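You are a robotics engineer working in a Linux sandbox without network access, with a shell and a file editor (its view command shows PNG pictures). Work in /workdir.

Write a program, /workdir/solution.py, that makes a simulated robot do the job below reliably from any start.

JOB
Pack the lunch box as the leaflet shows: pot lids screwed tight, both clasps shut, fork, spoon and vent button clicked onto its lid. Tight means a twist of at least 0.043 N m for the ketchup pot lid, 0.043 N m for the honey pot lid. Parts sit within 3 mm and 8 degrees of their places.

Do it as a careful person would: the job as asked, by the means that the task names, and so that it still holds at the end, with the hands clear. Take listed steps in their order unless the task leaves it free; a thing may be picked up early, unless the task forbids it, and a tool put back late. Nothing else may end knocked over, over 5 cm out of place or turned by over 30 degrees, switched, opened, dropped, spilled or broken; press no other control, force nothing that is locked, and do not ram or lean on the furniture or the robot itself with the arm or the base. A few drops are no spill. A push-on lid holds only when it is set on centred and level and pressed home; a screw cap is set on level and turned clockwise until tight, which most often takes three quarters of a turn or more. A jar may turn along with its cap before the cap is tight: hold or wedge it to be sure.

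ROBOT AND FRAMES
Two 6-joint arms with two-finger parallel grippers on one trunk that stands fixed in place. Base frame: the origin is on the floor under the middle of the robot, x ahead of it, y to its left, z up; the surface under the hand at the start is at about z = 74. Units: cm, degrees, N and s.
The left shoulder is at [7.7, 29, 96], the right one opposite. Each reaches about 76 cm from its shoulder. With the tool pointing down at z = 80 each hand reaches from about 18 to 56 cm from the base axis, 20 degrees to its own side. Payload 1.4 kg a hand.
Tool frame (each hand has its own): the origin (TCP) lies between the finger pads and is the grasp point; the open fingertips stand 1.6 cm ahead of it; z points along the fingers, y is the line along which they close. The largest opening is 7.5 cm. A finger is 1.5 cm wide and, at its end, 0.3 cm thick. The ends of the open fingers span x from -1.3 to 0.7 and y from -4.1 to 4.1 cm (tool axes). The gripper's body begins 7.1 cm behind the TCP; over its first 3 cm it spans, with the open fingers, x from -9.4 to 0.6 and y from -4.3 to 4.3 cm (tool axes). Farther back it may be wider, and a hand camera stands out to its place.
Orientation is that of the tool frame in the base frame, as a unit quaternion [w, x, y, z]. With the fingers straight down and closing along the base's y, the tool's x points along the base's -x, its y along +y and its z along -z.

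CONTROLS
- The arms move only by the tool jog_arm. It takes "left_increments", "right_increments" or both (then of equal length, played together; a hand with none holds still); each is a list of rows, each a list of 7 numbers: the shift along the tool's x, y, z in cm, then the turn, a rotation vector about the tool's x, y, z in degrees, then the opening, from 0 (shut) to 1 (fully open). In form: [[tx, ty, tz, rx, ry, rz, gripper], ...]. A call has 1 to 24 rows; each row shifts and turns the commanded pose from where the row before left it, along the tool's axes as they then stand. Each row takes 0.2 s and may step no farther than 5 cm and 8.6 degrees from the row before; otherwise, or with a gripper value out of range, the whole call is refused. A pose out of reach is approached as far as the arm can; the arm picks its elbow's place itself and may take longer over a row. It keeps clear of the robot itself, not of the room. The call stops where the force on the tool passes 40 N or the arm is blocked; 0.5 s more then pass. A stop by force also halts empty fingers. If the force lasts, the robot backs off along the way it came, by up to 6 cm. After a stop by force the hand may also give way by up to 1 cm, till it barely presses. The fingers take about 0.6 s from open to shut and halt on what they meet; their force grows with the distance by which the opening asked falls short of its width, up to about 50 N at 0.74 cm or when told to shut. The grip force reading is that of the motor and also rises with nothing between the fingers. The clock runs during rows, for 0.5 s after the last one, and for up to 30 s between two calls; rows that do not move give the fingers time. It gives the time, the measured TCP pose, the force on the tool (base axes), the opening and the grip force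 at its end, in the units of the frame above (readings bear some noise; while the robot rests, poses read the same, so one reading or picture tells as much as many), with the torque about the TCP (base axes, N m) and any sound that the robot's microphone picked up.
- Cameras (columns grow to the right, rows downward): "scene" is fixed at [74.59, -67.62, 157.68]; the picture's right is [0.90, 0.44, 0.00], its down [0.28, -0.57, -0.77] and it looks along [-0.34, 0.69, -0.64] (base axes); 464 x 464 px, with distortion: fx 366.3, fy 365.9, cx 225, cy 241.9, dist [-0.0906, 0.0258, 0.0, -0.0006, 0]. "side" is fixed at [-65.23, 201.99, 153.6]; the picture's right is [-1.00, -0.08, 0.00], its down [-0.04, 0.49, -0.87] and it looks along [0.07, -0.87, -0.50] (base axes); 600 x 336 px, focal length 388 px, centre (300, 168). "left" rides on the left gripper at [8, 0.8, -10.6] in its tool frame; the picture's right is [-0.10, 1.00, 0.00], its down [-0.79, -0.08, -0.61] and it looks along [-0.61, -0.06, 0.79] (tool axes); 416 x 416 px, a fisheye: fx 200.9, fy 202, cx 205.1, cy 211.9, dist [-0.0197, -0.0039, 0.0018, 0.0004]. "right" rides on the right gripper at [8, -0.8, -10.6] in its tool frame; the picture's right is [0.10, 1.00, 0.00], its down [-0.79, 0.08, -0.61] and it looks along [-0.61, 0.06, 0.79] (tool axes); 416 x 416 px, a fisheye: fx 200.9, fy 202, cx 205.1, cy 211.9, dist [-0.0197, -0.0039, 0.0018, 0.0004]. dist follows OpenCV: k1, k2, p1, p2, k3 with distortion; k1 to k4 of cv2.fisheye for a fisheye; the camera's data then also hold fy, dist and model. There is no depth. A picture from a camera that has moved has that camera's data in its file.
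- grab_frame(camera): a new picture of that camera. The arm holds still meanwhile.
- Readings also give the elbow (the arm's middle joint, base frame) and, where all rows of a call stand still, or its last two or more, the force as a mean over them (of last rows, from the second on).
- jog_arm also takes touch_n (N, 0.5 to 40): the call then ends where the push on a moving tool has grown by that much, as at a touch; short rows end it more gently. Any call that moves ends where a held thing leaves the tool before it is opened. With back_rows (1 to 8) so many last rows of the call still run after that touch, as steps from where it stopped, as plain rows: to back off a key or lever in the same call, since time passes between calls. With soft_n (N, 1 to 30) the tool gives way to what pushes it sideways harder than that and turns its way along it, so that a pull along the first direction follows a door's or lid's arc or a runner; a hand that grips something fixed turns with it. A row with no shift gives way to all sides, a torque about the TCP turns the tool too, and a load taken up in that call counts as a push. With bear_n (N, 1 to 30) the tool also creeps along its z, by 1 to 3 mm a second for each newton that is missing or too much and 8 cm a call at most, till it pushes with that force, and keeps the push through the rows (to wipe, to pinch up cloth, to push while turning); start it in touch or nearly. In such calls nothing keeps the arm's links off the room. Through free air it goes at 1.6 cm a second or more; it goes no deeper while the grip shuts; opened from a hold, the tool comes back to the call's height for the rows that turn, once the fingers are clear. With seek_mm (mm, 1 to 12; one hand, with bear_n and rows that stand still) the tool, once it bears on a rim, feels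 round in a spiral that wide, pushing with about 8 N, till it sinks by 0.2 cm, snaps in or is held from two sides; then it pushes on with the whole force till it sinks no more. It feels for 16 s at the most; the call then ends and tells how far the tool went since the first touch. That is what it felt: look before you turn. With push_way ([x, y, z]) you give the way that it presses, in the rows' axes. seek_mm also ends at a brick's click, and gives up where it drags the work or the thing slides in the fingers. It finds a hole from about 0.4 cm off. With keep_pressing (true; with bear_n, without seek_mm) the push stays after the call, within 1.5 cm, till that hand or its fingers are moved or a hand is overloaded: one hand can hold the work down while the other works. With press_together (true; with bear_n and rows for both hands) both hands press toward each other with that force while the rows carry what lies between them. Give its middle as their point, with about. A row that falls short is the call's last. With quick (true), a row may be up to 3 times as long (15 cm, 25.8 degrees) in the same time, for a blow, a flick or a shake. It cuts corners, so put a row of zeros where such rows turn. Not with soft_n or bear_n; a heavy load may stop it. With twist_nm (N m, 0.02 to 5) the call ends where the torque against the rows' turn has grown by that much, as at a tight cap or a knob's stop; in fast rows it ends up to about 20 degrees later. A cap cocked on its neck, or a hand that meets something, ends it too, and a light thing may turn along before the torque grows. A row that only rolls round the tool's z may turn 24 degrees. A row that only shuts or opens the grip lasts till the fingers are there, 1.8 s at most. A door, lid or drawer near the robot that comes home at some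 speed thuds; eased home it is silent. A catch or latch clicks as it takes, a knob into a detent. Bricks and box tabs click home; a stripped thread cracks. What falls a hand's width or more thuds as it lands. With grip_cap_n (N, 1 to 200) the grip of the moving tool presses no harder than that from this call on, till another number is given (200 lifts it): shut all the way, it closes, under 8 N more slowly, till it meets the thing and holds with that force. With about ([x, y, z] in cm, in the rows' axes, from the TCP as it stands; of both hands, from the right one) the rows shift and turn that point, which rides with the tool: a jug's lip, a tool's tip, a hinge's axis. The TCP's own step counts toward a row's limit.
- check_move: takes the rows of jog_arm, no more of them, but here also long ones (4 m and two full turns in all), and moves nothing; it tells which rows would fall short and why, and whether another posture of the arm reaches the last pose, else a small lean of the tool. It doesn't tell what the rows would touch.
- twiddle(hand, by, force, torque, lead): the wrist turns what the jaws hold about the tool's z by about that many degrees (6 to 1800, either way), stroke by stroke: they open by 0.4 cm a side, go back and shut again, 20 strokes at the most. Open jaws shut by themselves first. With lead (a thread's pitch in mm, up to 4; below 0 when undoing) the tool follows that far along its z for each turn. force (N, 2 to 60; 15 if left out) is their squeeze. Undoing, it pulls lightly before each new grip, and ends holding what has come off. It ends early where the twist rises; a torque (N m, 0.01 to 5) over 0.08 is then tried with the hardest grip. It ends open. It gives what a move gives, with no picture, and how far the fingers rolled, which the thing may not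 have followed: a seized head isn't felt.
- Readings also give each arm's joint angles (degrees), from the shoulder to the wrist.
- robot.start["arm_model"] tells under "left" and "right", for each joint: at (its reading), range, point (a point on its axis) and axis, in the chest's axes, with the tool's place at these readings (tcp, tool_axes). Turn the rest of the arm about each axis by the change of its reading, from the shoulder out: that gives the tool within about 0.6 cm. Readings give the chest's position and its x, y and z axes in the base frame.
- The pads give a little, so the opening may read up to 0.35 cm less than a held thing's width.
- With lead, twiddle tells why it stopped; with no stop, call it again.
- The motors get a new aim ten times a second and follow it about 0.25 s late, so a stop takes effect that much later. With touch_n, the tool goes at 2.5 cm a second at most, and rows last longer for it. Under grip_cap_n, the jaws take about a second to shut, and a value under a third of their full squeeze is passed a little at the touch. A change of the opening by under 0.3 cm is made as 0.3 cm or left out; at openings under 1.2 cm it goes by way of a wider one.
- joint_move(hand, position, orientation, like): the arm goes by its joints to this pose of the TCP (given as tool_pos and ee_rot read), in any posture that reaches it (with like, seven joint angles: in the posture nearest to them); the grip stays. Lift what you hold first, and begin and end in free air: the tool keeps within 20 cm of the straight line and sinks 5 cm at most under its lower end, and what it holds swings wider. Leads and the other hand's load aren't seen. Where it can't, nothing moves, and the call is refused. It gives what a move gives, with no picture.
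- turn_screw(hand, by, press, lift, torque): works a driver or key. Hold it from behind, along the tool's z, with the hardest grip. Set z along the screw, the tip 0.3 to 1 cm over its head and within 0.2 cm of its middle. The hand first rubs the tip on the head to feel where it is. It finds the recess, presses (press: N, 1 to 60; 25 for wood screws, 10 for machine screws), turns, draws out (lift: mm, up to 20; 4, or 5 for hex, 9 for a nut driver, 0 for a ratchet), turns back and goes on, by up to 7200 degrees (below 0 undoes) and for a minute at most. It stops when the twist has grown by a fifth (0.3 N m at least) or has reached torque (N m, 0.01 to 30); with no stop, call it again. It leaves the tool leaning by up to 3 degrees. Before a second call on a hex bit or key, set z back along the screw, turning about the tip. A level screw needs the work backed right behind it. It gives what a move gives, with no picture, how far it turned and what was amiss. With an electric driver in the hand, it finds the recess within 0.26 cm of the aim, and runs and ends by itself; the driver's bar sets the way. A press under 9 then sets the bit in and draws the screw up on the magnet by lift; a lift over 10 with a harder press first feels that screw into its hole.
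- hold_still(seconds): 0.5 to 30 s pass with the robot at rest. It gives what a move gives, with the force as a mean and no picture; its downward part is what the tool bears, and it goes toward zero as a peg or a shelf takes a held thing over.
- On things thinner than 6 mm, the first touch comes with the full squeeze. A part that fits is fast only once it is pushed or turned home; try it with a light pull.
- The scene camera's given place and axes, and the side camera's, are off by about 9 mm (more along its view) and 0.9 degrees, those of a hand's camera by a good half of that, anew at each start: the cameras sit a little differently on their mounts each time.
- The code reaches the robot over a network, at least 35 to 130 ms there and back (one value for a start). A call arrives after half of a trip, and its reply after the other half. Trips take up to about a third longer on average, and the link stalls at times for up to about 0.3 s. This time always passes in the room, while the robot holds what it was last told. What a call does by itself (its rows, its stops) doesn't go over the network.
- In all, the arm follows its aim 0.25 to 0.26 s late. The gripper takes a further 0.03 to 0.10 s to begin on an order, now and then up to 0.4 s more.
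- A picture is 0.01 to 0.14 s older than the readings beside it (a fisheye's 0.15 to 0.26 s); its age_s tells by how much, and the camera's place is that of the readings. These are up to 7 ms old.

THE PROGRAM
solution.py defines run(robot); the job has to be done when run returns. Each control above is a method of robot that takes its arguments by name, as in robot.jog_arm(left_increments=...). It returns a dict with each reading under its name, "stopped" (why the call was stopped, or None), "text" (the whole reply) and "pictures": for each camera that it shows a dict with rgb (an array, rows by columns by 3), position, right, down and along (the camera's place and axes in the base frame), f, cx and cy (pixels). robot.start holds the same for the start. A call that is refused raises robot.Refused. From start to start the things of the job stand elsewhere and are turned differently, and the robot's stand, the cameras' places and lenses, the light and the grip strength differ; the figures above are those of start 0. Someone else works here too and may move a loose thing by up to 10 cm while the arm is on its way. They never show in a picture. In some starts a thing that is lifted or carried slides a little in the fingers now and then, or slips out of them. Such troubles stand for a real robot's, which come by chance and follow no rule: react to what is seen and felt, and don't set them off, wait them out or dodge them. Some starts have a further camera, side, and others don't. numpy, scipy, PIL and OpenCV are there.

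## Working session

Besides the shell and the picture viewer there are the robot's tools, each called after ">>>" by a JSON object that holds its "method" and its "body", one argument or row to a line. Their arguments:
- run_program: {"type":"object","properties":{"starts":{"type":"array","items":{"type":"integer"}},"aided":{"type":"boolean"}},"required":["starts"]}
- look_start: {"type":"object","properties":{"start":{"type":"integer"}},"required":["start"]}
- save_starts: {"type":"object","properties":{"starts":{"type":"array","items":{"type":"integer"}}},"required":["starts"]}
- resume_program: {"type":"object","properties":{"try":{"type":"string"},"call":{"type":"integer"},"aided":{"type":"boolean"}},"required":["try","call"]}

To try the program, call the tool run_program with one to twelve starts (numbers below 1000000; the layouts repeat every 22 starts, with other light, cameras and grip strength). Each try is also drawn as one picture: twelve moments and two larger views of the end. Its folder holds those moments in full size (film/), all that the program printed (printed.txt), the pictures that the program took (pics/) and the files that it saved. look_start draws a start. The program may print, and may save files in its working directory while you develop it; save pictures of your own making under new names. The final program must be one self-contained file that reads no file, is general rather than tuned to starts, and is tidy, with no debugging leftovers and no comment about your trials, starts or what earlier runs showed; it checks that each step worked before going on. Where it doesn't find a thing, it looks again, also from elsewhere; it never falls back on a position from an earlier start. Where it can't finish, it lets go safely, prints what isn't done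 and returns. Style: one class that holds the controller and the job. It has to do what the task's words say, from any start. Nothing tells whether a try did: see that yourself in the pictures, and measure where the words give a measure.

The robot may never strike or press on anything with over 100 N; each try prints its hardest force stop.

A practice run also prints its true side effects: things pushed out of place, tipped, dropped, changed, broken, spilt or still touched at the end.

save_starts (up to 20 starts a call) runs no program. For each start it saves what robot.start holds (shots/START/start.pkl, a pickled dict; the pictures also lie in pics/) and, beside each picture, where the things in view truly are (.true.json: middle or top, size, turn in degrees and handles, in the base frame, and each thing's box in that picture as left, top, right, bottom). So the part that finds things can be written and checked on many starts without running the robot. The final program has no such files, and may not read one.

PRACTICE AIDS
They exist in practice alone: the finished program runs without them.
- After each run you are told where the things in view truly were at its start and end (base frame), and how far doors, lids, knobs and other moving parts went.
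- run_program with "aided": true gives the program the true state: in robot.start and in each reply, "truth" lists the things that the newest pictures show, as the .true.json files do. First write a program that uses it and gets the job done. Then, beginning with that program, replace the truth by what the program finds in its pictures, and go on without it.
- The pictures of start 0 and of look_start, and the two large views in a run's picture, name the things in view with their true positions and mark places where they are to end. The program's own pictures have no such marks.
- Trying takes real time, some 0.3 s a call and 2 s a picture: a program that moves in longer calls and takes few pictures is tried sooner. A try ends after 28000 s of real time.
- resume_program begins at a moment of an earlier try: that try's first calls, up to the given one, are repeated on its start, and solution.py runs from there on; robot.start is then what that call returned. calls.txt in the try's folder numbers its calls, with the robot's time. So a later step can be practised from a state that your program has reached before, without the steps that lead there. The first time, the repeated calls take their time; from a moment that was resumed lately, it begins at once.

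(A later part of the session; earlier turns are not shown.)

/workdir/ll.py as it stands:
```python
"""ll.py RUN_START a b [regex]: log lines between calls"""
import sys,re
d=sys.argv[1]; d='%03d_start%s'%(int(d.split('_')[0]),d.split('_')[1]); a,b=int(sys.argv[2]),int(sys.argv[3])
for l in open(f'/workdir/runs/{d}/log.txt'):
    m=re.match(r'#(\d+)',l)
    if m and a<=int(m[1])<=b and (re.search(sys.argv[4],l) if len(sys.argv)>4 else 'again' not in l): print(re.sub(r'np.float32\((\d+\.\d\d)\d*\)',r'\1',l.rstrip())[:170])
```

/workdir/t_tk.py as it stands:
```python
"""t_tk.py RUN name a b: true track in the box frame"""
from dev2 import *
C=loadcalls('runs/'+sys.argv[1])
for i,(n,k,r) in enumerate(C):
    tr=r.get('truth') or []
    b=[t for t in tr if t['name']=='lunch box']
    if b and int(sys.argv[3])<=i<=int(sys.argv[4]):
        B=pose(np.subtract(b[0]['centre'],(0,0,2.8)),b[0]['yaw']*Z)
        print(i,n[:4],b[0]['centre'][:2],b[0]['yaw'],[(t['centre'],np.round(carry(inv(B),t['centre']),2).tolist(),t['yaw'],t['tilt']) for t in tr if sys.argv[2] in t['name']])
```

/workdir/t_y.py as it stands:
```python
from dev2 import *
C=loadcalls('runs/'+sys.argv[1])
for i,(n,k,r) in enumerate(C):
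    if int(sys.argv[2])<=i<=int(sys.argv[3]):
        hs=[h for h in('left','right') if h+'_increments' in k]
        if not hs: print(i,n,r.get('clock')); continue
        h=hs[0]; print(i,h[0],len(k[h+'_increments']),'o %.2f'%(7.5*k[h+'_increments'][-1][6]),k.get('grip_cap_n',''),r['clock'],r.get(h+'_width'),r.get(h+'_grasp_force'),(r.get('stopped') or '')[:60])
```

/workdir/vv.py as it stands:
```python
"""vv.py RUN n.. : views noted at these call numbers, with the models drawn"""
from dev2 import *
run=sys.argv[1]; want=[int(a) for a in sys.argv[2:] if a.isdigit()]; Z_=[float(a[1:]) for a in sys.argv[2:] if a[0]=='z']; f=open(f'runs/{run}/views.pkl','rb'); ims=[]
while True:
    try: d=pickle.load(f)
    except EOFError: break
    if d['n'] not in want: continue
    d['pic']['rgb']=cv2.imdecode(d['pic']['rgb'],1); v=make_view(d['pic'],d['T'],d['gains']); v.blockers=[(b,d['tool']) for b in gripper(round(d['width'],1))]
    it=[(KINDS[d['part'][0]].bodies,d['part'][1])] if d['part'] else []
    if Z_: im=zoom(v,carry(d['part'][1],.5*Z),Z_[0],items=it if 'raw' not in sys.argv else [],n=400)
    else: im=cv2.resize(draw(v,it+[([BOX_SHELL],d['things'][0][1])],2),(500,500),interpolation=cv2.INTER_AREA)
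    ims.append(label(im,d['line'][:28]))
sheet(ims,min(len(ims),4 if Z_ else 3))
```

```bash
cd /workdir; python3 ll.py 53_34 612 730 'PLAN|picked|TROUB|found|locate|measure|END|!!' | cut -c1-150; python3 t_y.py 053_start34 644 650; python3 t_tk.py 053_start34 'ketchup pot' 645 650 | cut -c1-100; echo; python3 ll.py 53_31 497 522 | cut -c1-150; python3 t_y.py 053_start31 513 518;  python3 t_tk.py 053_start31 'tomato' 511 518; echo;  python3 ll.py 53_24 715 759 | cut -c1-150; python3 t_tk.py 053_start24 'box lid' 722 759 | awk 'NR%3==0'
```

```text
#616 TROUBLE the ketchup pot is out of reach allowed_plan:1751 < approach:1757 < pick:1775 < fetch:1884 < put:1908
#619 PLAN ketchup pot right 1.16 7.00 1.50
#621 locate ketchup pot [-.30 -.04 -.37 -1.52 6.47 -.28] 11.05 0.91 0.41
#628 picked [-.03 .06 .23 .36 .36 .05] 3.99 9.50
#631 measure ketchup pot [-.24 .04 .04 -.72 -1.64 -.06] 0.86 0.38
#639 locate ketchup pot [0.10 .04 .04 -.35 .10 -2.97] 0.16 0.88 0.35
#639 PLAN ketchup pot right 0.53 7.00 1.50
#641 locate ketchup pot [0.04 -.05 -.01 .02 -.04 -2.96] 0.19 0.86 0.28
#646 picked [0.19 .07 .14 .34 -.67 -.22] 4.00 9.80
#648 !! [] stopped in row 12 (right hand): the held thing left the tool; the commanded pose is now the measured one
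#648 TROUBLE the ketchup pot has slipped out of the fingers lose:927 < send:908 < go:972 < glide:977 < travel:1648
#696 found ketchup pot [42.4 -20.9 75.3] 0.63
#696 PLAN ketchup pot right 0.61 7.00 1.47
#698 locate ketchup pot [0.05 .35 -.50 -.24 .27 .78] 0.08 0.67 0.50
#703 picked [-.05 -.18 .08 -.29 .17 -.21] 4.01 13.80
#706 measure ketchup pot [0.04 .03 .03 -1.18 .18 .04] 0.77 0.43
#712 measure ketchup pot [-.01 .03 -.01 -.45 -.01 -.00] 0.77 0.47
#725 END ketchup pot 0.90 [0.03 -.20 .29 6.68 .74 .93] [7.78 3.22 .40 114.0 180.0]
#726 PLAN honey pot lid left 3.15 21.00 1.50
#729 locate honey pot lid [0.12 -.10 -.04 .06 -.10 .84] 0.06 1.00 0.16
644 r 2 o 5.90  1031.5 5.89 0.0 
645 r 2 o 5.90  1032.6 5.89 0.0 
646 r 5 o 0.00 15 1034.2 4.0 9.8 
647 r 4 o 0.00  1035.6 4.0 9.4 
648 r 18 o 0.00  1039.6 1.11 0.1 stopped in row 12 (right hand): the held thing left the tool
649 r 3 o 1.71  1041.0 1.73 0.1 
650 r 17 o 7.50  1045.1 7.5 0.1 
645 jog_ [41.9, -2.3] -67.0 [([36.1, -23.4, 76.5], [17.16, -13.58, 1.7], -64.0, 0), ([29.5, 15.4, 75
646 jog_ [41.9, -2.3] -67.0 [([36.1, -23.4, 76.5], [17.16, -13.58, 1.7], -64.0, 0), ([29.5, 15.4, 75
647 jog_ [41.9, -2.3] -67.0 [([36.1, -23.4, 80.4], [17.16, -13.58, 5.6], -64.0, 0), ([29.5, 15.4, 75
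648 jog_ [41.9, -2.3] -67.0 [([43.7, -20.6, 76.5], [17.55, -5.49, 1.7], 101.0, 180), ([29.5, 15.4, 7
649 jog_ [41.9, -2.3] -67.0 [([43.7, -20.6, 76.5], [17.55, -5.49, 1.7], 101.0, 180), ([29.5, 15.4, 7
650 jog_ [41.9, -2.3] -67.0 [([43.7, -20.6, 76.5], [17.55, -5.49, 1.7], 101.0, 180), ([29.5, 15.4, 7

#497 down [0.16 .09 .12 .16 -.51 .08]
#498 picked [0.21 .09 .14 .17 -.55 .08] 2.93 1.10
#501 slid? [-.06 .01 .03 .64 .76 .09] 0.67 0.67
#501 measure tomato [-.08 .00 -.00 .07 -.00 -.06] 0.75 0.52
#504 slid? [-.00 .01 -.00 .00 .14 .03] 0.51 0.51
#504 measure tomato [-.01 .01 -.00 -.00 -.00 -.03] 0.52 0.37
#504 anew [0.04 -.22 .29 -.38 .10 -.30]
#510 hangs [-.01 -.09 .08 .10 .09 -.12]
#514 hangs [-.02 -.03 .11 .23 .15 -.13]
#514 put [-.02 -.03 .41 .23 .15 -.13] 83.98 0
#516 !! [] stopped in row 3 (right hand): the held thing left the tool; the commanded pose is now the measured one
#522 inspect tomato [-.01 .04 -.01 -.05 .01 .00] 0.02 0.54 (0.71, 193.36)
#522 inspect tomato [-.01 .04 -.01 -.05 .01 .00] 0.02 0.54 (0.95, 251.97)
#522 TROUBLE the tomato is not in its place confirm:1693 < put:1920 < pack:1899 < attempt:2219
513 r 2 o 0.00  789.0 2.93 1.3 
514 r 3 o 0.00  790.2 2.93 0.8 
515 r 3 o 3.15  791.9 2.93 1.3 
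516 r 3 o 2.73  792.8 2.7 7.5 stopped in row 3 (right hand): the held thing left the tool;
517 r 5 o 2.73  794.4 2.7 8.0 
518 r 3 o 2.73  795.5 2.7 7.7 
511 jog_ [40.3, -4.6] 113.0 [([37.0, -6.0, 77.4], [0.0, 3.58, 2.6], -59.0, 0)]
512 jog_ [40.3, -4.6] 113.0 [([37.0, -6.0, 77.4], [0.0, 3.58, 2.6], -59.0, 0)]
513 jog_ [40.3, -4.6] 113.0 [([37.0, -6.0, 77.4], [0.0, 3.58, 2.6], -59.0, 0)]
514 jog_ [40.3, -4.6] 113.0 [([37.0, -6.0, 77.4], [0.0, 3.58, 2.6], -59.0, 0)]
515 jog_ [40.3, -4.6] 113.0 [([37.0, -6.0, 77.0], [0.0, 3.58, 2.2], -59.0, 0)]
516 jog_ [40.3, -4.6] 113.0 [([37.0, -6.0, 77.0], [0.0, 3.58, 2.2], -59.0, 0)]
517 jog_ [40.3, -4.6] 113.0 [([37.0, -6.0, 77.0], [0.0, 3.58, 2.2], -59.0, 0)]
518 jog_ [40.3, -4.6] 113.0 [([37.0, -6.0, 77.0], [0.0, 3.58, 2.2], -59.0, 0)]

#717 aligned [0.14 .22 1.74 -.58 .31 .03]
#721 sunk [0.36 .25 .32 -1.41 .11 -.22]
#738 slid? [0.00 .01 -.00 -.13 -.03 -.00] 0.72 0.72
#738 measure box lid [0.00 .01 .00 -.13 -.03 -.00] 0.76 0.42
#748 aligned [-.01 .06 .83 .38 -.59 .08]
#752 sunk [0.07 .13 .27 .01 -.35 .09]
#753 press [-.24 .34 -.72 1.37 .84 -.01] [-2.86 1.62 20.0]
#754 put [0.07 .12 .35 -.13 -.22 .12] 42.33 1.50
#759 nobox (0.02, 3.23)
#759 nobox (0.10, 14.60)
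#759 inspect box lid [0.22 .00 .37 .20 -.51 -.06] 0.49 0.39 (0.15, 18.66)
#759 inspect box lid [0.22 .00 .37 .20 -.51 -.06] 0.49 0.39 (0.62, 73.27)
#759 END box lid 1.94 [0.21 -.00 .37 .20 -.51 -.06] [-1.97 -3.10 5.60 -15.0 .00]
#759 workplace [49.9 -13.6] -74.74 15.83 17.88
#759 GOAL [49.9 -13.6] -74.74
#759 SAVED box
#759 PLAN box lid right 0.93 0.00 1.50
724 jog_ [50.4, -13.6] -75.0 [([47.4, -12.7, 83.5], [-1.65, -2.66, 8.7], -90.0, 1)]
727 jog_ [50.4, -13.6] -75.0 [([47.2, -12.3, 82.3], [-2.08, -2.75, 7.5], -90.0, 0)]
730 jog_ [50.4, -13.6] -75.0 [([47.0, -12.4, 82.0], [-2.04, -2.97, 7.2], -90.0, 0)]
733 jog_ [50.4, -13.6] -75.0 [([47.0, -12.4, 82.4], [-2.04, -2.97, 7.6], -90.0, 0)]
736 jog_ [50.4, -13.6] -75.0 [([47.3, -12.5, 82.9], [-1.86, -2.71, 8.1], -60.0, 12)]
739 jog_ [50.4, -13.6] -75.0 [([47.3, -12.6, 82.7], [-1.77, -2.74, 7.9], -85.0, 1)]
742 jog_ [50.4, -13.6] -75.0 [([47.0, -12.6, 82.8], [-1.85, -3.03, 8.0], -90.0, 1)]
745 jog_ [50.4, -13.6] -75.0 [([47.1, -12.7, 83.1], [-1.72, -2.95, 8.3], -90.0, 1)]
748 jog_ [50.4, -13.6] -75.0 [([46.9, -12.5, 82.2], [-1.97, -3.1, 7.4], -90.0, 0)]
751 jog_ [50.4, -13.6] -75.0 [([46.9, -12.5, 81.8], [-1.97, -3.1, 7.0], -90.0, 0)]
754 jog_ [50.4, -13.6] -75.0 [([46.9, -12.5, 81.8], [-1.97, -3.1, 7.0], -90.0, 0)]
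757 grab [50.4, -13.6] -75.0 [([46.9, -12.5, 81.8], [-1.97, -3.1, 7.0], -90.0, 0)]
```

```bash
cd /workdir; python3 ll.py 53_24 640 717 | cut -c1-150; python3 ll.py 53_24 0 200 'workplace|GOAL|box at'; python3 vv.py 053_start24 693 701 708 738 759
```

```text
#641 down [0.28 .03 .17 -.08 -.12 .31]
#642 picked [0.18 .04 .26 -.09 .20 .24] 1.36 36.50
#645 measure box lid [0.05 -.00 -.11 -.12 -.06 .15] 0.95 0.28
#651 locate box lid [0.06 -.01 .03 -.08 .24 .04] 0.22 0.98 0.26
#651 PLAN box lid left 8.25 35.00 1.50
#653 locate box lid [0.22 -.08 -.05 -.18 -.16 -.10] 0.36 0.89 0.24
#657 down [-.13 -.01 .05 .25 .38 .02]
#658 picked [-.13 .01 .04 .31 .37 .05] 1.36 36.40
#661 slid? [0.24 .01 -.12 .19 -.08 -.40] 0.67 0.67
#661 measure box lid [0.24 .01 -.12 .19 -.08 -.40] 0.71 0.43
#686 slid? [-.29 .02 -.01 -.76 -4.33 1.56] 0.74 0.73
#686 measure box lid [-.29 .02 -.01 -.76 -4.33 1.56] 0.77 0.40
#696 aligned [-.10 -.02 .60 2.46 -1.44 .24]
#700 sunk [-.11 .02 .31 2.04 -1.47 .28]
#712 slid? [0.07 -.05 .01 .94 1.10 -1.35] 0.73 0.73
#712 measure box lid [0.07 -.05 .01 .95 1.09 -1.35] 0.76 0.41
#717 aligned [0.14 .22 1.74 -.58 .31 .03]
#66 workplace [46.0 -12.0] -90.00 50.94 63.51
#66 GOAL [46.0 -12.0] -90.00
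#131 box at [0.42 -.19 .01 .02 .00 -.46]
```

```bash
cd /workdir && ls && wc -l src/*.py
```

```text
boxfits.pkl
build.py
cal.pkl
cal0.pkl
cam.py
crop.py
dev.py
dev2.py
ed.py
ex
lay.py
lg.py
ll.py
mkr.sh
mounts.pkl
ortho.py
pics
replay.py
runs
shots
show.py
solution.py
src
src_ctx10_start
src_ctx11_start
src_ctx12_start
src_ctx13_start
src_ctx8_start
src_ctx9_start
start0
t_b1.py
t_b2.py
t_bm.py
t_box.py
t_br.py
t_c.py
t_cal.py
t_cal2.py
t_cal3.py
t_cal4.py
t_circ.py
t_cl.py
t_col.py
t_d1.py
t_du.py
t_dv.py
t_ekf.py
t_end.py
t_f2.py
t_f3.py
t_fing.py
t_fr.py
t_g2.py
t_g3.py
t_g4.py
t_g5.py
t_g6.py
t_g7.py
t_g8.py
t_geo.py
t_hold.py
t_ih.py
t_k.py
t_kin.py
t_kp.py
t_lay.py
t_lead.py
t_leaf.py
t_leaf2.py
t_lid.py
t_m.py
t_mv.py
t_nb.py
t_p1.py
t_p2.py
t_p3.py
t_path.py
t_pl.py
t_pl2.py
t_rim.py
t_room.py
t_s1.py
t_s10.py
t_s11.py
t_s2.py
t_s3.py
t_s4.py
t_s5.py
t_s6.py
t_s7.py
t_s8.py
t_s9.py
t_soft.py
t_sv.py
t_t.py
t_tk.py
t_tom.py
t_tool.py
t_tr.py
t_v.py
t_vb.py
t_w.py
t_x.py
t_x2.py
t_y.py
v
v7.pkl
vv.py
   212 src/a_geom.py
   316 src/b_vision.py
   298 src/c_parts.py
   243 src/d_control.py
    44 src/e_see.py
    30 src/f_views.py
   154 src/g_survey.py
   127 src/h_find.py
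   182 src/i_plan.py
   232 src/j_handle.py
   336 src/k_steps.py
    55 src/l_job.py
  2229 total
```

```bash
cd /workdir && cp -r src src_ctx14_start && cat src/k_steps.py src/l_job.py
```

```text
    # ------------------------------------------------------------ the steps of the job

    def bring_box(self):
        """Clears the way and slides the box to where both hands reach it well."""
        goal = self.workplace()
        self.note("GOAL", goal[:2, 3], heading(goal))
        if np.allclose(goal, self.box.T):
            self.station = goal
            return
        for part, spot in self.parking(goal):
            if spot.cost == np.inf:
                raise RuntimeError(f"there is no place for the {part.name}")
            self.set_aside(part, spot)
        plan = self.pick(self.box, self.effort("box", goal, self.room("box", goal, self.things(self.box))))
        if any(self.in_the_way(part, goal[None])[0] for part in self.loose()):
            raise RuntimeError("the box's way is no longer clear")
        arm, end = plan.arm, goal @ inv(self.box.in_hand)
        self.go(arm, moved(self.tool(arm), 0.5 * Z), moved(end, 0.5 * Z), end, pace=1.0)
        self.release(arm, 1.5)
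        self.box.T = pose((*self.box.T[:2, 3], MAT), heading(self.box.T) * Z)
        self.rise(arm, MAT + 9)
        self.loosen_box(1.0, 4)
        self.seen_box(self.look(arm))
        self.note("box at", gap(self.box.T, goal))
        self.station = self.box.T

    def fetch(self, step):
        """Takes up the part for a step, by way of a free place if no one hand can do it all."""
        part, spot, _ = self.choose(step)
        part.step, room = step, self.seat_room(step)
        if spot:
            self.set_aside(part, spot)
        plan = self.pick(part, self.seating(step, self.box.T, room))
        self.lift(plan.arm)
        plan.room = room[plan.grip, plan.put]
        plan.efforts = self.effort(step.name, self.box.T @ step.place, room)[plan.side, plan.grip]
        return plan

    def pack(self, step):
        """Puts a step's part in its place, and takes it up again for as long as it is seen to sit badly."""
        while True:
            part, _, cost = self.choose(step)
            if part.packed is not None and (part.fault < 1 or part.puts > (0 if step.way == "screw" else 3) or cost > 30):
                break
            if not self.lid_on and (self.station is None or norm(gap(self.box.T, self.station)[:2]) > 3 or cost > 30):
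                self.bring_box()
                save(self, "box")
            self.put(step)
        self.steps.pop(0)
        if part.fault > 1.4:
            self.doubtful.append(step.name)
        if step.way == "cover":
            self.lid_on = [solid(carry(step.place, body.points), body.colour) for body in [LID_PLATE] + LID_BODIES[1:]]

    def put(self, step):
        """Brings a step's part to its place, lets go and looks how it sits."""
        plan = self.fetch(step)
        arm, part = plan.arm, plan.arm.held
        place = step.place @ holds(step.name).turns[plan.put]
        aim = place.copy()
        if step.on:
            aim[:2, 3] += (self.named(step.on)[0].packed - place)[:2, 3] * (1 if step.way == "screw" else 0.5)
        getattr(self, step.way)(arm, moved(aim, step.drop * Z), plan)
        if arm.held:
            self.note("put", self.astray(arm, aim), arm.q[2], plan.room)
            self.release(arm, plan.room)
        part.packed, part.puts = aim, part.puts + 1
        self.rise(arm, MAT + max(7.5, place[2, 3] + 5))
        part.fault = self.fault(part, place, self.confirm(part, self.look(arm), self.look_across(arm, part)))

    def fault(self, part, place, support):
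        """How badly a packed part is seen to sit; below 1 if it is well in its place."""
        kind, way = KINDS[part.name], part.step.way
        point = pose(kind.size[2] * (1 if way == "slot" else 0.5) * Z)
        miss = gap(part.packed @ point, place @ point)
        if way == "slot":  # the ribs hold it exactly, if it is between them at all
            fault = max(abs(miss[0]) / 0.5, abs(miss[2]) / 0.6, abs(miss[5]) / 4, (1 - support) / 0.4)
            part.packed = place if fault < 1 else part.packed
        else:
            fault = max(norm(miss[:2]) / (0.27 if part.step.on else 0.22),
                        abs(miss[2] - 0.04) / {"cover": 0.17, "click": 0.19}.get(way, 0.38),
                        norm(miss[3:5]) / {"cover": 1.1, "seat": 11}.get(way, 6),
                        abs(miss[5]) / 5 * (kind.period > 0), (1 - support) / 0.6)
        self.note("END", part.name, fault, miss, *true_local(self, part.name))
        return fault

    def look_across(self, arm, part):
        """A picture of a part just put down, with the hand swung a quarter turn about it."""
        T = moved(self.tool(arm), Z)
        T = turned(T, carry(inv(T), self.where(part)[:3, 3]), -np.copysign(80, arm.q[5] * SIDE[arm.hand]))
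        return self.look_from(arm, self.within_reach(arm, T, 40))

    def bring(self, arm, place):
        """Carries the held part to over its place; gives the tool pose that puts it there."""
        for _ in range(3):
            expected = self.box.T @ place @ inv(arm.held.in_hand)
            self.travel(arm, moved(expected, max(7 - place[2, 3], 2.8) * Z))
            goal = self.sighted(arm, place, 0.12)
            if norm(gap(goal, expected)[:2]) < 1.2:
                break
        return goal

    def aligned(self, arm, place, goal, height):
        """Lines the held part up over its place, at the height where it begins to enter; gives the goal anew."""
        foot = arm.held.in_hand[:3, 3]
        self.poise(arm, moved(goal, height * Z), foot, 0.06, 0.55)
        if self.above(arm, goal, foot) < height:
            self.sink(arm, moved(goal, (height + 0.4) * Z), foot)
        if arm.held.name == "box lid":  # held square, it would hide the box
            self.trim(arm, self.askew(arm, moved(goal, height * Z), 32), foot, 0.2)
        goal = self.sighted(arm, place, 0.03)
        self.trim(arm, moved(goal, height * Z), arm.held.in_hand[:3, 3], 0.035)
        self.note("aligned", self.astray(arm, place))
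        return goal

    @staticmethod
    def askew(arm, T, angle):
        """Tool pose T turned about the held part, the way that eases the wrist."""
        return turned(T, arm.held.in_hand[:3, 3], -np.copysign(angle, arm.q[5] * SIDE[arm.hand]))

    def land(self, arm, goal, foot):
        """Brings the held part down to its goal, lining it up again where the arm gives way before it is there."""
        for _ in range(3):
            if self.sink(arm, goal, foot, 3, 0.22) < 0.15:
                return
            self.trim(arm, goal, foot, 0.04)

    def lay(self, arm, place, plan):
        """Stands the part down and lets go; shifts it for as long as it is then seen beside its place."""
        part, goal = arm.held, self.bring(arm, place)
        foot = part.in_hand[:3, 3]
        self.poise(arm, goal, foot, 0.06, by=[moved(goal, max(6 - place[2, 3], 1.5) * Z)])
        for _ in range(3):
            self.land(arm, goal, foot)
            self.note("laid", self.astray(arm, place))
            self.release(arm, plan.room)
            part.packed = place
            self.inspect(part, self.look(arm))
            miss = gap(part.packed, place)
            self.note("lies", miss, *true_local(self, part.name))
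            if norm(miss[:2]) < 0.15 and abs(miss[5]) < 3.5 or self.above(arm, goal, foot) > 0.25:
                return
            part.in_hand = inv(self.tool(arm)) @ self.seen @ part.packed
            self.clutch(arm, part)
            part.T, part.packed, arm.held = self.where(part), None, part
            goal, foot = self.seen @ place @ inv(part.in_hand), part.in_hand[:3, 3]
            self.sink(arm, moved(goal, 0.5 * Z), foot, 3)
            self.trim(arm, goal, foot, 0.04)
        self.land(arm, goal, foot)

    def dangle(self, arm, place, plan):
        """Holds the part just over its place, as deep as the fingers go, until it hangs there with the joints at ease."""
        part, goal = arm.held, self.bring(arm, place)
        deepest, plan.room = moved(place @ holds(part.name).grips[plan.grip], 0.1 * Z), 0
        goal[2, 3] = (self.seen @ deepest)[2, 3]
        self.poise(arm, goal, part.in_hand[:3, 3], 0.1, by=[moved(goal, max(6 - place[2, 3], 1.5) * Z)])
        goal, foot = self.sighted(arm, place, 0.05), part.in_hand[:3, 3]
        self.note("anew", self.astray(arm, place))
        goal[2, 3] = (self.seen @ deepest)[2, 3]
        self.trim(arm, goal, foot, 0.05)
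        self.land(arm, goal, foot)
        for _ in range(4):
            self.grip(arm, 0)
            self.note("hangs", self.astray(arm, place))
            if norm(self.astray(arm, place)[:2]) < 0.08:
                return
            self.trim(arm, moved(goal, self.above(arm, goal, foot) * Z), foot, 0.04)

    def slot(self, arm, place, plan):
        """A divider is as long as the box is wide, so it passes the rim askew and is turned square over the ribs."""
        goal = self.bring(arm, place)
        for shift in DITHER:
            foot = arm.held.in_hand[:3, 3]
            self.poise(arm, moved(goal, RIB_TOP * Z), foot, 0.12, 1.6)
            askew = self.askew(arm, moved(goal, (RIB_TOP + 0.42) * Z), 22)
            self.trim(arm, askew, foot, 0.08)
            self.note("askew", self.astray(arm, place))
            if self.sink(arm, askew, foot, 4) < 0.2:
                self.note("under rim", self.astray(arm, place))
                self.trim(arm, moved(goal, (RIB_TOP + 0.1) * Z), foot, 0.07)
                goal, foot = self.sighted(arm, place, 0.03), arm.held.in_hand[:3, 3]
                aim = moved(goal, self.seen[:3, 0] * shift[0])
                self.trim(arm, moved(aim, RIB_TOP * Z), foot, 0.035)
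                self.note("aligned", self.astray(arm, place))
                if abs(self.astray(arm, place)[5]) < 1.2 and self.above(arm, goal, foot) < RIB_TOP + 0.7 \
                        and self.sink(arm, moved(aim, (RIB_TOP - 0.6) * Z), foot, 3) < 0.3:
                    self.note("rib", self.astray(arm, place))
                    self.go(arm, moved(goal, -0.1 * Z), pace=0.7)
                    if self.sink(arm, goal, foot) < 0.45:
                        return
            self.note("stuck", self.astray(arm, place))
            self.back_off(arm, RIB_TOP + 2.2 - self.above(arm, goal, foot))
            goal = self.sighted(arm, place, 0.12)
        raise LookupError("the divider does not go into its place")

    def insert(self, arm, place, goal, height, rim):
        """Lowers the held part into its seat; while it stays up on a rim, lifts it and aims a little differently."""
        for shift in DITHER:
            goal = moved(self.aligned(arm, moved(place, shift), goal, height), -self.seen[:3, :3] @ shift)
            foot = arm.held.in_hand[:3, 3]
            self.sink(arm, moved(goal, self.seen[:3, :3] @ shift - 0.05 * Z), foot, 4)
            self.note("sunk", self.astray(arm, place))
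            if self.above(arm, goal, foot) < rim:
                return goal
            self.back_off(arm, 1.0)
        raise LookupError(f"the {arm.held.name} does not go into its place")

    def seat(self, arm, place, plan):
        goal = self.bring(arm, place)
        self.go(arm, moved(goal, 5.5 * Z), pace=1.3, rest=0)
        self.insert(arm, place, goal, 0.55, 0.3)

    def screw(self, arm, place, plan):
        """Turns the lid on stroke by stroke, bearing down so that the pot holds still, until the twist has risen."""
        self.insert(arm, moved(place, THREAD * Z), self.bring(arm, moved(place, THREAD * Z)), 0.8, 0.4)
        lid, foot = arm.held, arm.held.in_hand[:3, 3]
        free = np.roll(plan.efforts < plan.efforts[plan.put] + 3, -plan.put)
        behind, ahead = (TURN_STEP * int(np.cumprod(run[:6]).sum()) for run in (free[1:], free[:0:-1]))
        start, wound, twists = 0, 0, []
        while wound < 1100 and (wound < 540 or min(twists[-2:]) < np.mean(sorted(twists)[:2]) + 0.05):
            centre = moved(self.seen @ place, THREAD * (1 - 0.7 * min(wound / 300, 1)) * Z)
            if wound:
                self.grip(arm, KINDS[lid.name].width + 0.6)
                self.send((arm, self.led(arm, self.arc(arm, centre, -ahead, start))), rest=1)
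                self.note("back", self.astray(arm, place))
                self.clutch(arm, lid)
            path = self.arc(arm, centre, start, -ahead)
            aims = self.led(arm, path[:1] * 2 + path)
            self.send((arm, [aim + self.strain(arm, aim, -min(7 + 8 * k, 15) * Z, foot) for k, aim in enumerate(aims)]))
            wound += start + ahead
            twists.append(self.reply[arm.hand + "_torque"][2])
            self.note("stroke", wound, self.astray(arm, place), arm.width, arm.force, twists[-1])
            self.send((arm, np.linspace(arm.aim, aims[-1], 3)[1:]), rest=0)
            start = min(behind, 120 - ahead)

    def arc(self, arm, centre, start, end):
        """Joint angles that turn the held part about its upright axis."""
        path = [self.joints(arm, centre @ pose(turn=angle * Z) @ inv(arm.held.in_hand))
                for angle in np.linspace(start, end, int(abs(end - start) / 6.5) + 2)]
        if any(q is None for q in path):
            raise RuntimeError("a place is out of reach")
        return path

    def press_home(self, arm, force):
        """Pushes down harder and harder, up to a force, and eases off."""
        q = arm.q.copy()
        if not self.push(arm, [*np.linspace(4, force, 7), force, force], TIP * Z):
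            self.note("press", gap(self.tool(arm), true_tool(arm.hand, q, arm.way, self.errors(arm))), arm.force)
            self.push(arm, (force / 2, 0, 0), TIP * Z, q)

    def cover(self, arm, place, plan):
        """The lid hides the box under it, so the box is first sighted with the lid held to one side."""
        aside = -11 * self.box.T[:3, 1] * np.sign(self.box.T[0, 1])
        self.travel(arm, moved(self.box.T @ place @ inv(arm.held.in_hand), aside + 2.6 * Z))
        goal = self.sighted(arm, place, 0.12)
        self.go(arm, moved(goal, 2.2 * Z), pace=2, rest=0)
        self.insert(arm, place, goal, 0.7, 0.3)
        self.press_home(arm, 22)

    def click(self, arm, place, plan):
        goal = self.bring(arm, place)
        for _ in range(3):
            goal = self.insert(arm, place, goal, 0.75, 0.38)
            self.press_home(arm, 29)
            if self.above(arm, goal, arm.held.in_hand[:3, 3]) < 0.25:
                return

    # ------------------------------------------------------------ the clasps

    def clasp_end(self, arm):
        return int(np.sign(self.box.T[1, 0])) * SIDE[arm.hand]

    def at_clasp(self, arm, axes, radius, angle):
        """The tool pose with the shut fingers' tip at a radius and an angle about the hinge of the arm's clasp."""
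        tip = carry(self.box.T @ clasp_frame(self.clasp_end(arm), angle), radius * X)
        return pose(tip - axes @ (TIP * Z), axes)

    def clasp_axes(self, arm):
        """The easiest way for the hand to lean so that its fingers point at the clasp from outside."""
        def awkward(yaw, roll, pitch):
            axes = rot((wrapped(heading(self.box.T) + 90, 180) + yaw) * Z) @ rot(-roll * SIDE[arm.hand] * X) \
                @ tool_axes(0, pitch)
            joints = [self.joints(arm, self.at_clasp(arm, axes, *at), 6) for at in ((4.5, -15), (2.4, 85), (7, 50))]
            if any(q is None for q in joints):
                return np.inf, axes
            return (max(65 - min(q[2] for q in joints), 0) / 15) ** 2 + (yaw / 20) ** 2 + (pitch / 20) ** 2 \
                + ((roll - 58) / 12) ** 2, axes
        cost, axes = min((awkward(yaw, roll, pitch) for yaw in (-20, -10, 0, 10, 20) for roll in (46, 52, 58)
                          for pitch in (0, 10, 20, 30)), key=lambda way: way[0])
        if cost == np.inf:
            raise RuntimeError("a clasp is out of reach")
        return axes

    def swing(self, leans, places, pace):
        """Takes the fingertips of both hands through the same places about their clasps' hinges."""
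        return self.send(*[self.route(arm, [self.at_clasp(arm, axes, *at) for at in places], pace)
                           for arm, axes in zip(self.arms, leans)], grip_cap_n=10)

    def clasp_angle(self, view, end):
        """How far a clasp is raised, by a picture."""
        view = Record(**{**vars(view), "blockers": own_body(view) + [(body, self.box.T) for body in [BOX_SHELL] + self.lid_on]})
        return max(np.linspace(CLASP_OPEN, CLASP_SHUT, 13), key=lambda angle: rating(
            fit([(view, clasp(end, angle))], self.box.T, (0.08, 0.08, 0.05, 0.1, 0.1, 0.2), (3, 2))))

    def shut_clasps(self):
        """Swings both clasps up and pushes them home against each other, so that the box stays put."""
        leans, clicks = [self.clasp_axes(arm) for arm in self.arms], self.clicks
        for arm, axes in zip(self.arms, leans):
            arm.opening, arm.home = 0, False
            self.travel(arm, self.at_clasp(arm, axes, 7, 50))
            self.seen_box(self.look(arm))
        self.swing(leans, [(4.6, 0), (4.2, -18)], 1.5)
        for arm, axes in zip(self.arms, leans):
            self.note("under", gap(self.tool(arm), self.at_clasp(arm, axes, 4.2, -18)), arm.q)
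        self.swing(leans, [(2.5, -27)] + [(2.35, angle) for angle in range(-10, 80, 17)], 0.7)
        for force in (4, 8, 12, 16, 20, 24, 28, 31):
            stopped = self.send(*[(arm, [self.bearing(
                arm, self.joints(arm, self.at_clasp(arm, axes, 2.3, 81)),
                force * (-self.clasp_end(arm) * self.box.T[:3, 0] - 0.2 * Z), TIP * Z)]) for arm, axes in zip(self.arms, leans)])
            if stopped or self.clicks >= clicks + 2:
                break
        for arm, axes in zip(self.arms, leans):
            self.note("shove", force, gap(self.tool(arm), self.at_clasp(arm, axes, 2.3, 81)), arm.force)
        self.send(*[(arm, np.linspace(arm.aim, arm.q, 4)[1:]) for arm in self.arms], rest=0)
        self.swing(leans, [(4.5, 50), (7, 50)], 1.5)
        self.clasps = {1: CLASP_SHUT, -1: CLASP_SHUT}
        self.loosen_box(0.6, 3)
        for arm in self.arms:
            view = self.look(arm)
            self.seen_box(view)
            self.clasps[self.clasp_end(arm)] = self.clasp_angle(view, self.clasp_end(arm))
            self.note("shut", view.support, self.clasps, self.clicks - clicks, view=view)
        if self.clicks >= clicks + 2:
            self.clasps = {1: CLASP_SHUT, -1: CLASP_SHUT}
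        if min(self.clasps.values()) < CLASP_SHUT:
            raise LookupError("a clasp is still open")
    # ------------------------------------------------------------ the job

    def let_go(self):
        """Puts back whatever is held, and takes both hands clear."""
        for arm in self.arms:
            if arm.held is self.box:
                self.release(arm, 1.5)
            elif arm.held:
                self.lift(arm)
                self.set_down(arm, arm.held.T)
            elif not arm.opening:
                self.grip(arm, min(arm.width + 0.6, WIDEST))
            if self.lowest(arm, self.tool(arm)) < MAT + 8:
                self.rise(arm, MAT + 9)
        for arm in self.arms:
            arm.opening = WIDEST
            self.retire(arm)

    def attempt(self, task, *arguments):
        """Does a task, starting afresh after each mishap; tells whether it got done.

        A LookupError means that a thing is not where it is thought to be, which calls for a look round.
        """
        lost = False
        for count in range(6):
            try:
                if count:
                    self.let_go()
                if self.parts and (lost or count > 1):
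                    self.look_again()
                task(*arguments)
                return True
            except (LookupError, RuntimeError, self.robot.Refused) as trouble:
                print(f"Trying again: {trouble}.")
                self.note("TROUBLE", trouble, where(trouble))
                lost = isinstance(trouble, LookupError)
        return False

    def run(self):
        working = self.attempt(self.survey)
        save(self, "survey")
        self.resume(working)

    def resume(self, working):
        while working and self.steps:
            if self.lid_on and min(self.clasps.values()) < CLASP_SHUT:
                working = self.attempt(self.shut_clasps)
            else:
                working = self.attempt(self.pack, self.steps[0])
            save(self, self.steps[0].name if self.steps else "end")
        self.attempt(self.let_go)
        left = [step.name for step in self.steps] + ["clasps"] * int(min(self.clasps.values()) < CLASP_SHUT)
        if self.doubtful:
            print("May not sit exactly in place:", ", ".join(self.doubtful))
        print("Not done: " + ", ".join(left) if left else "The lunch box is packed.")
```

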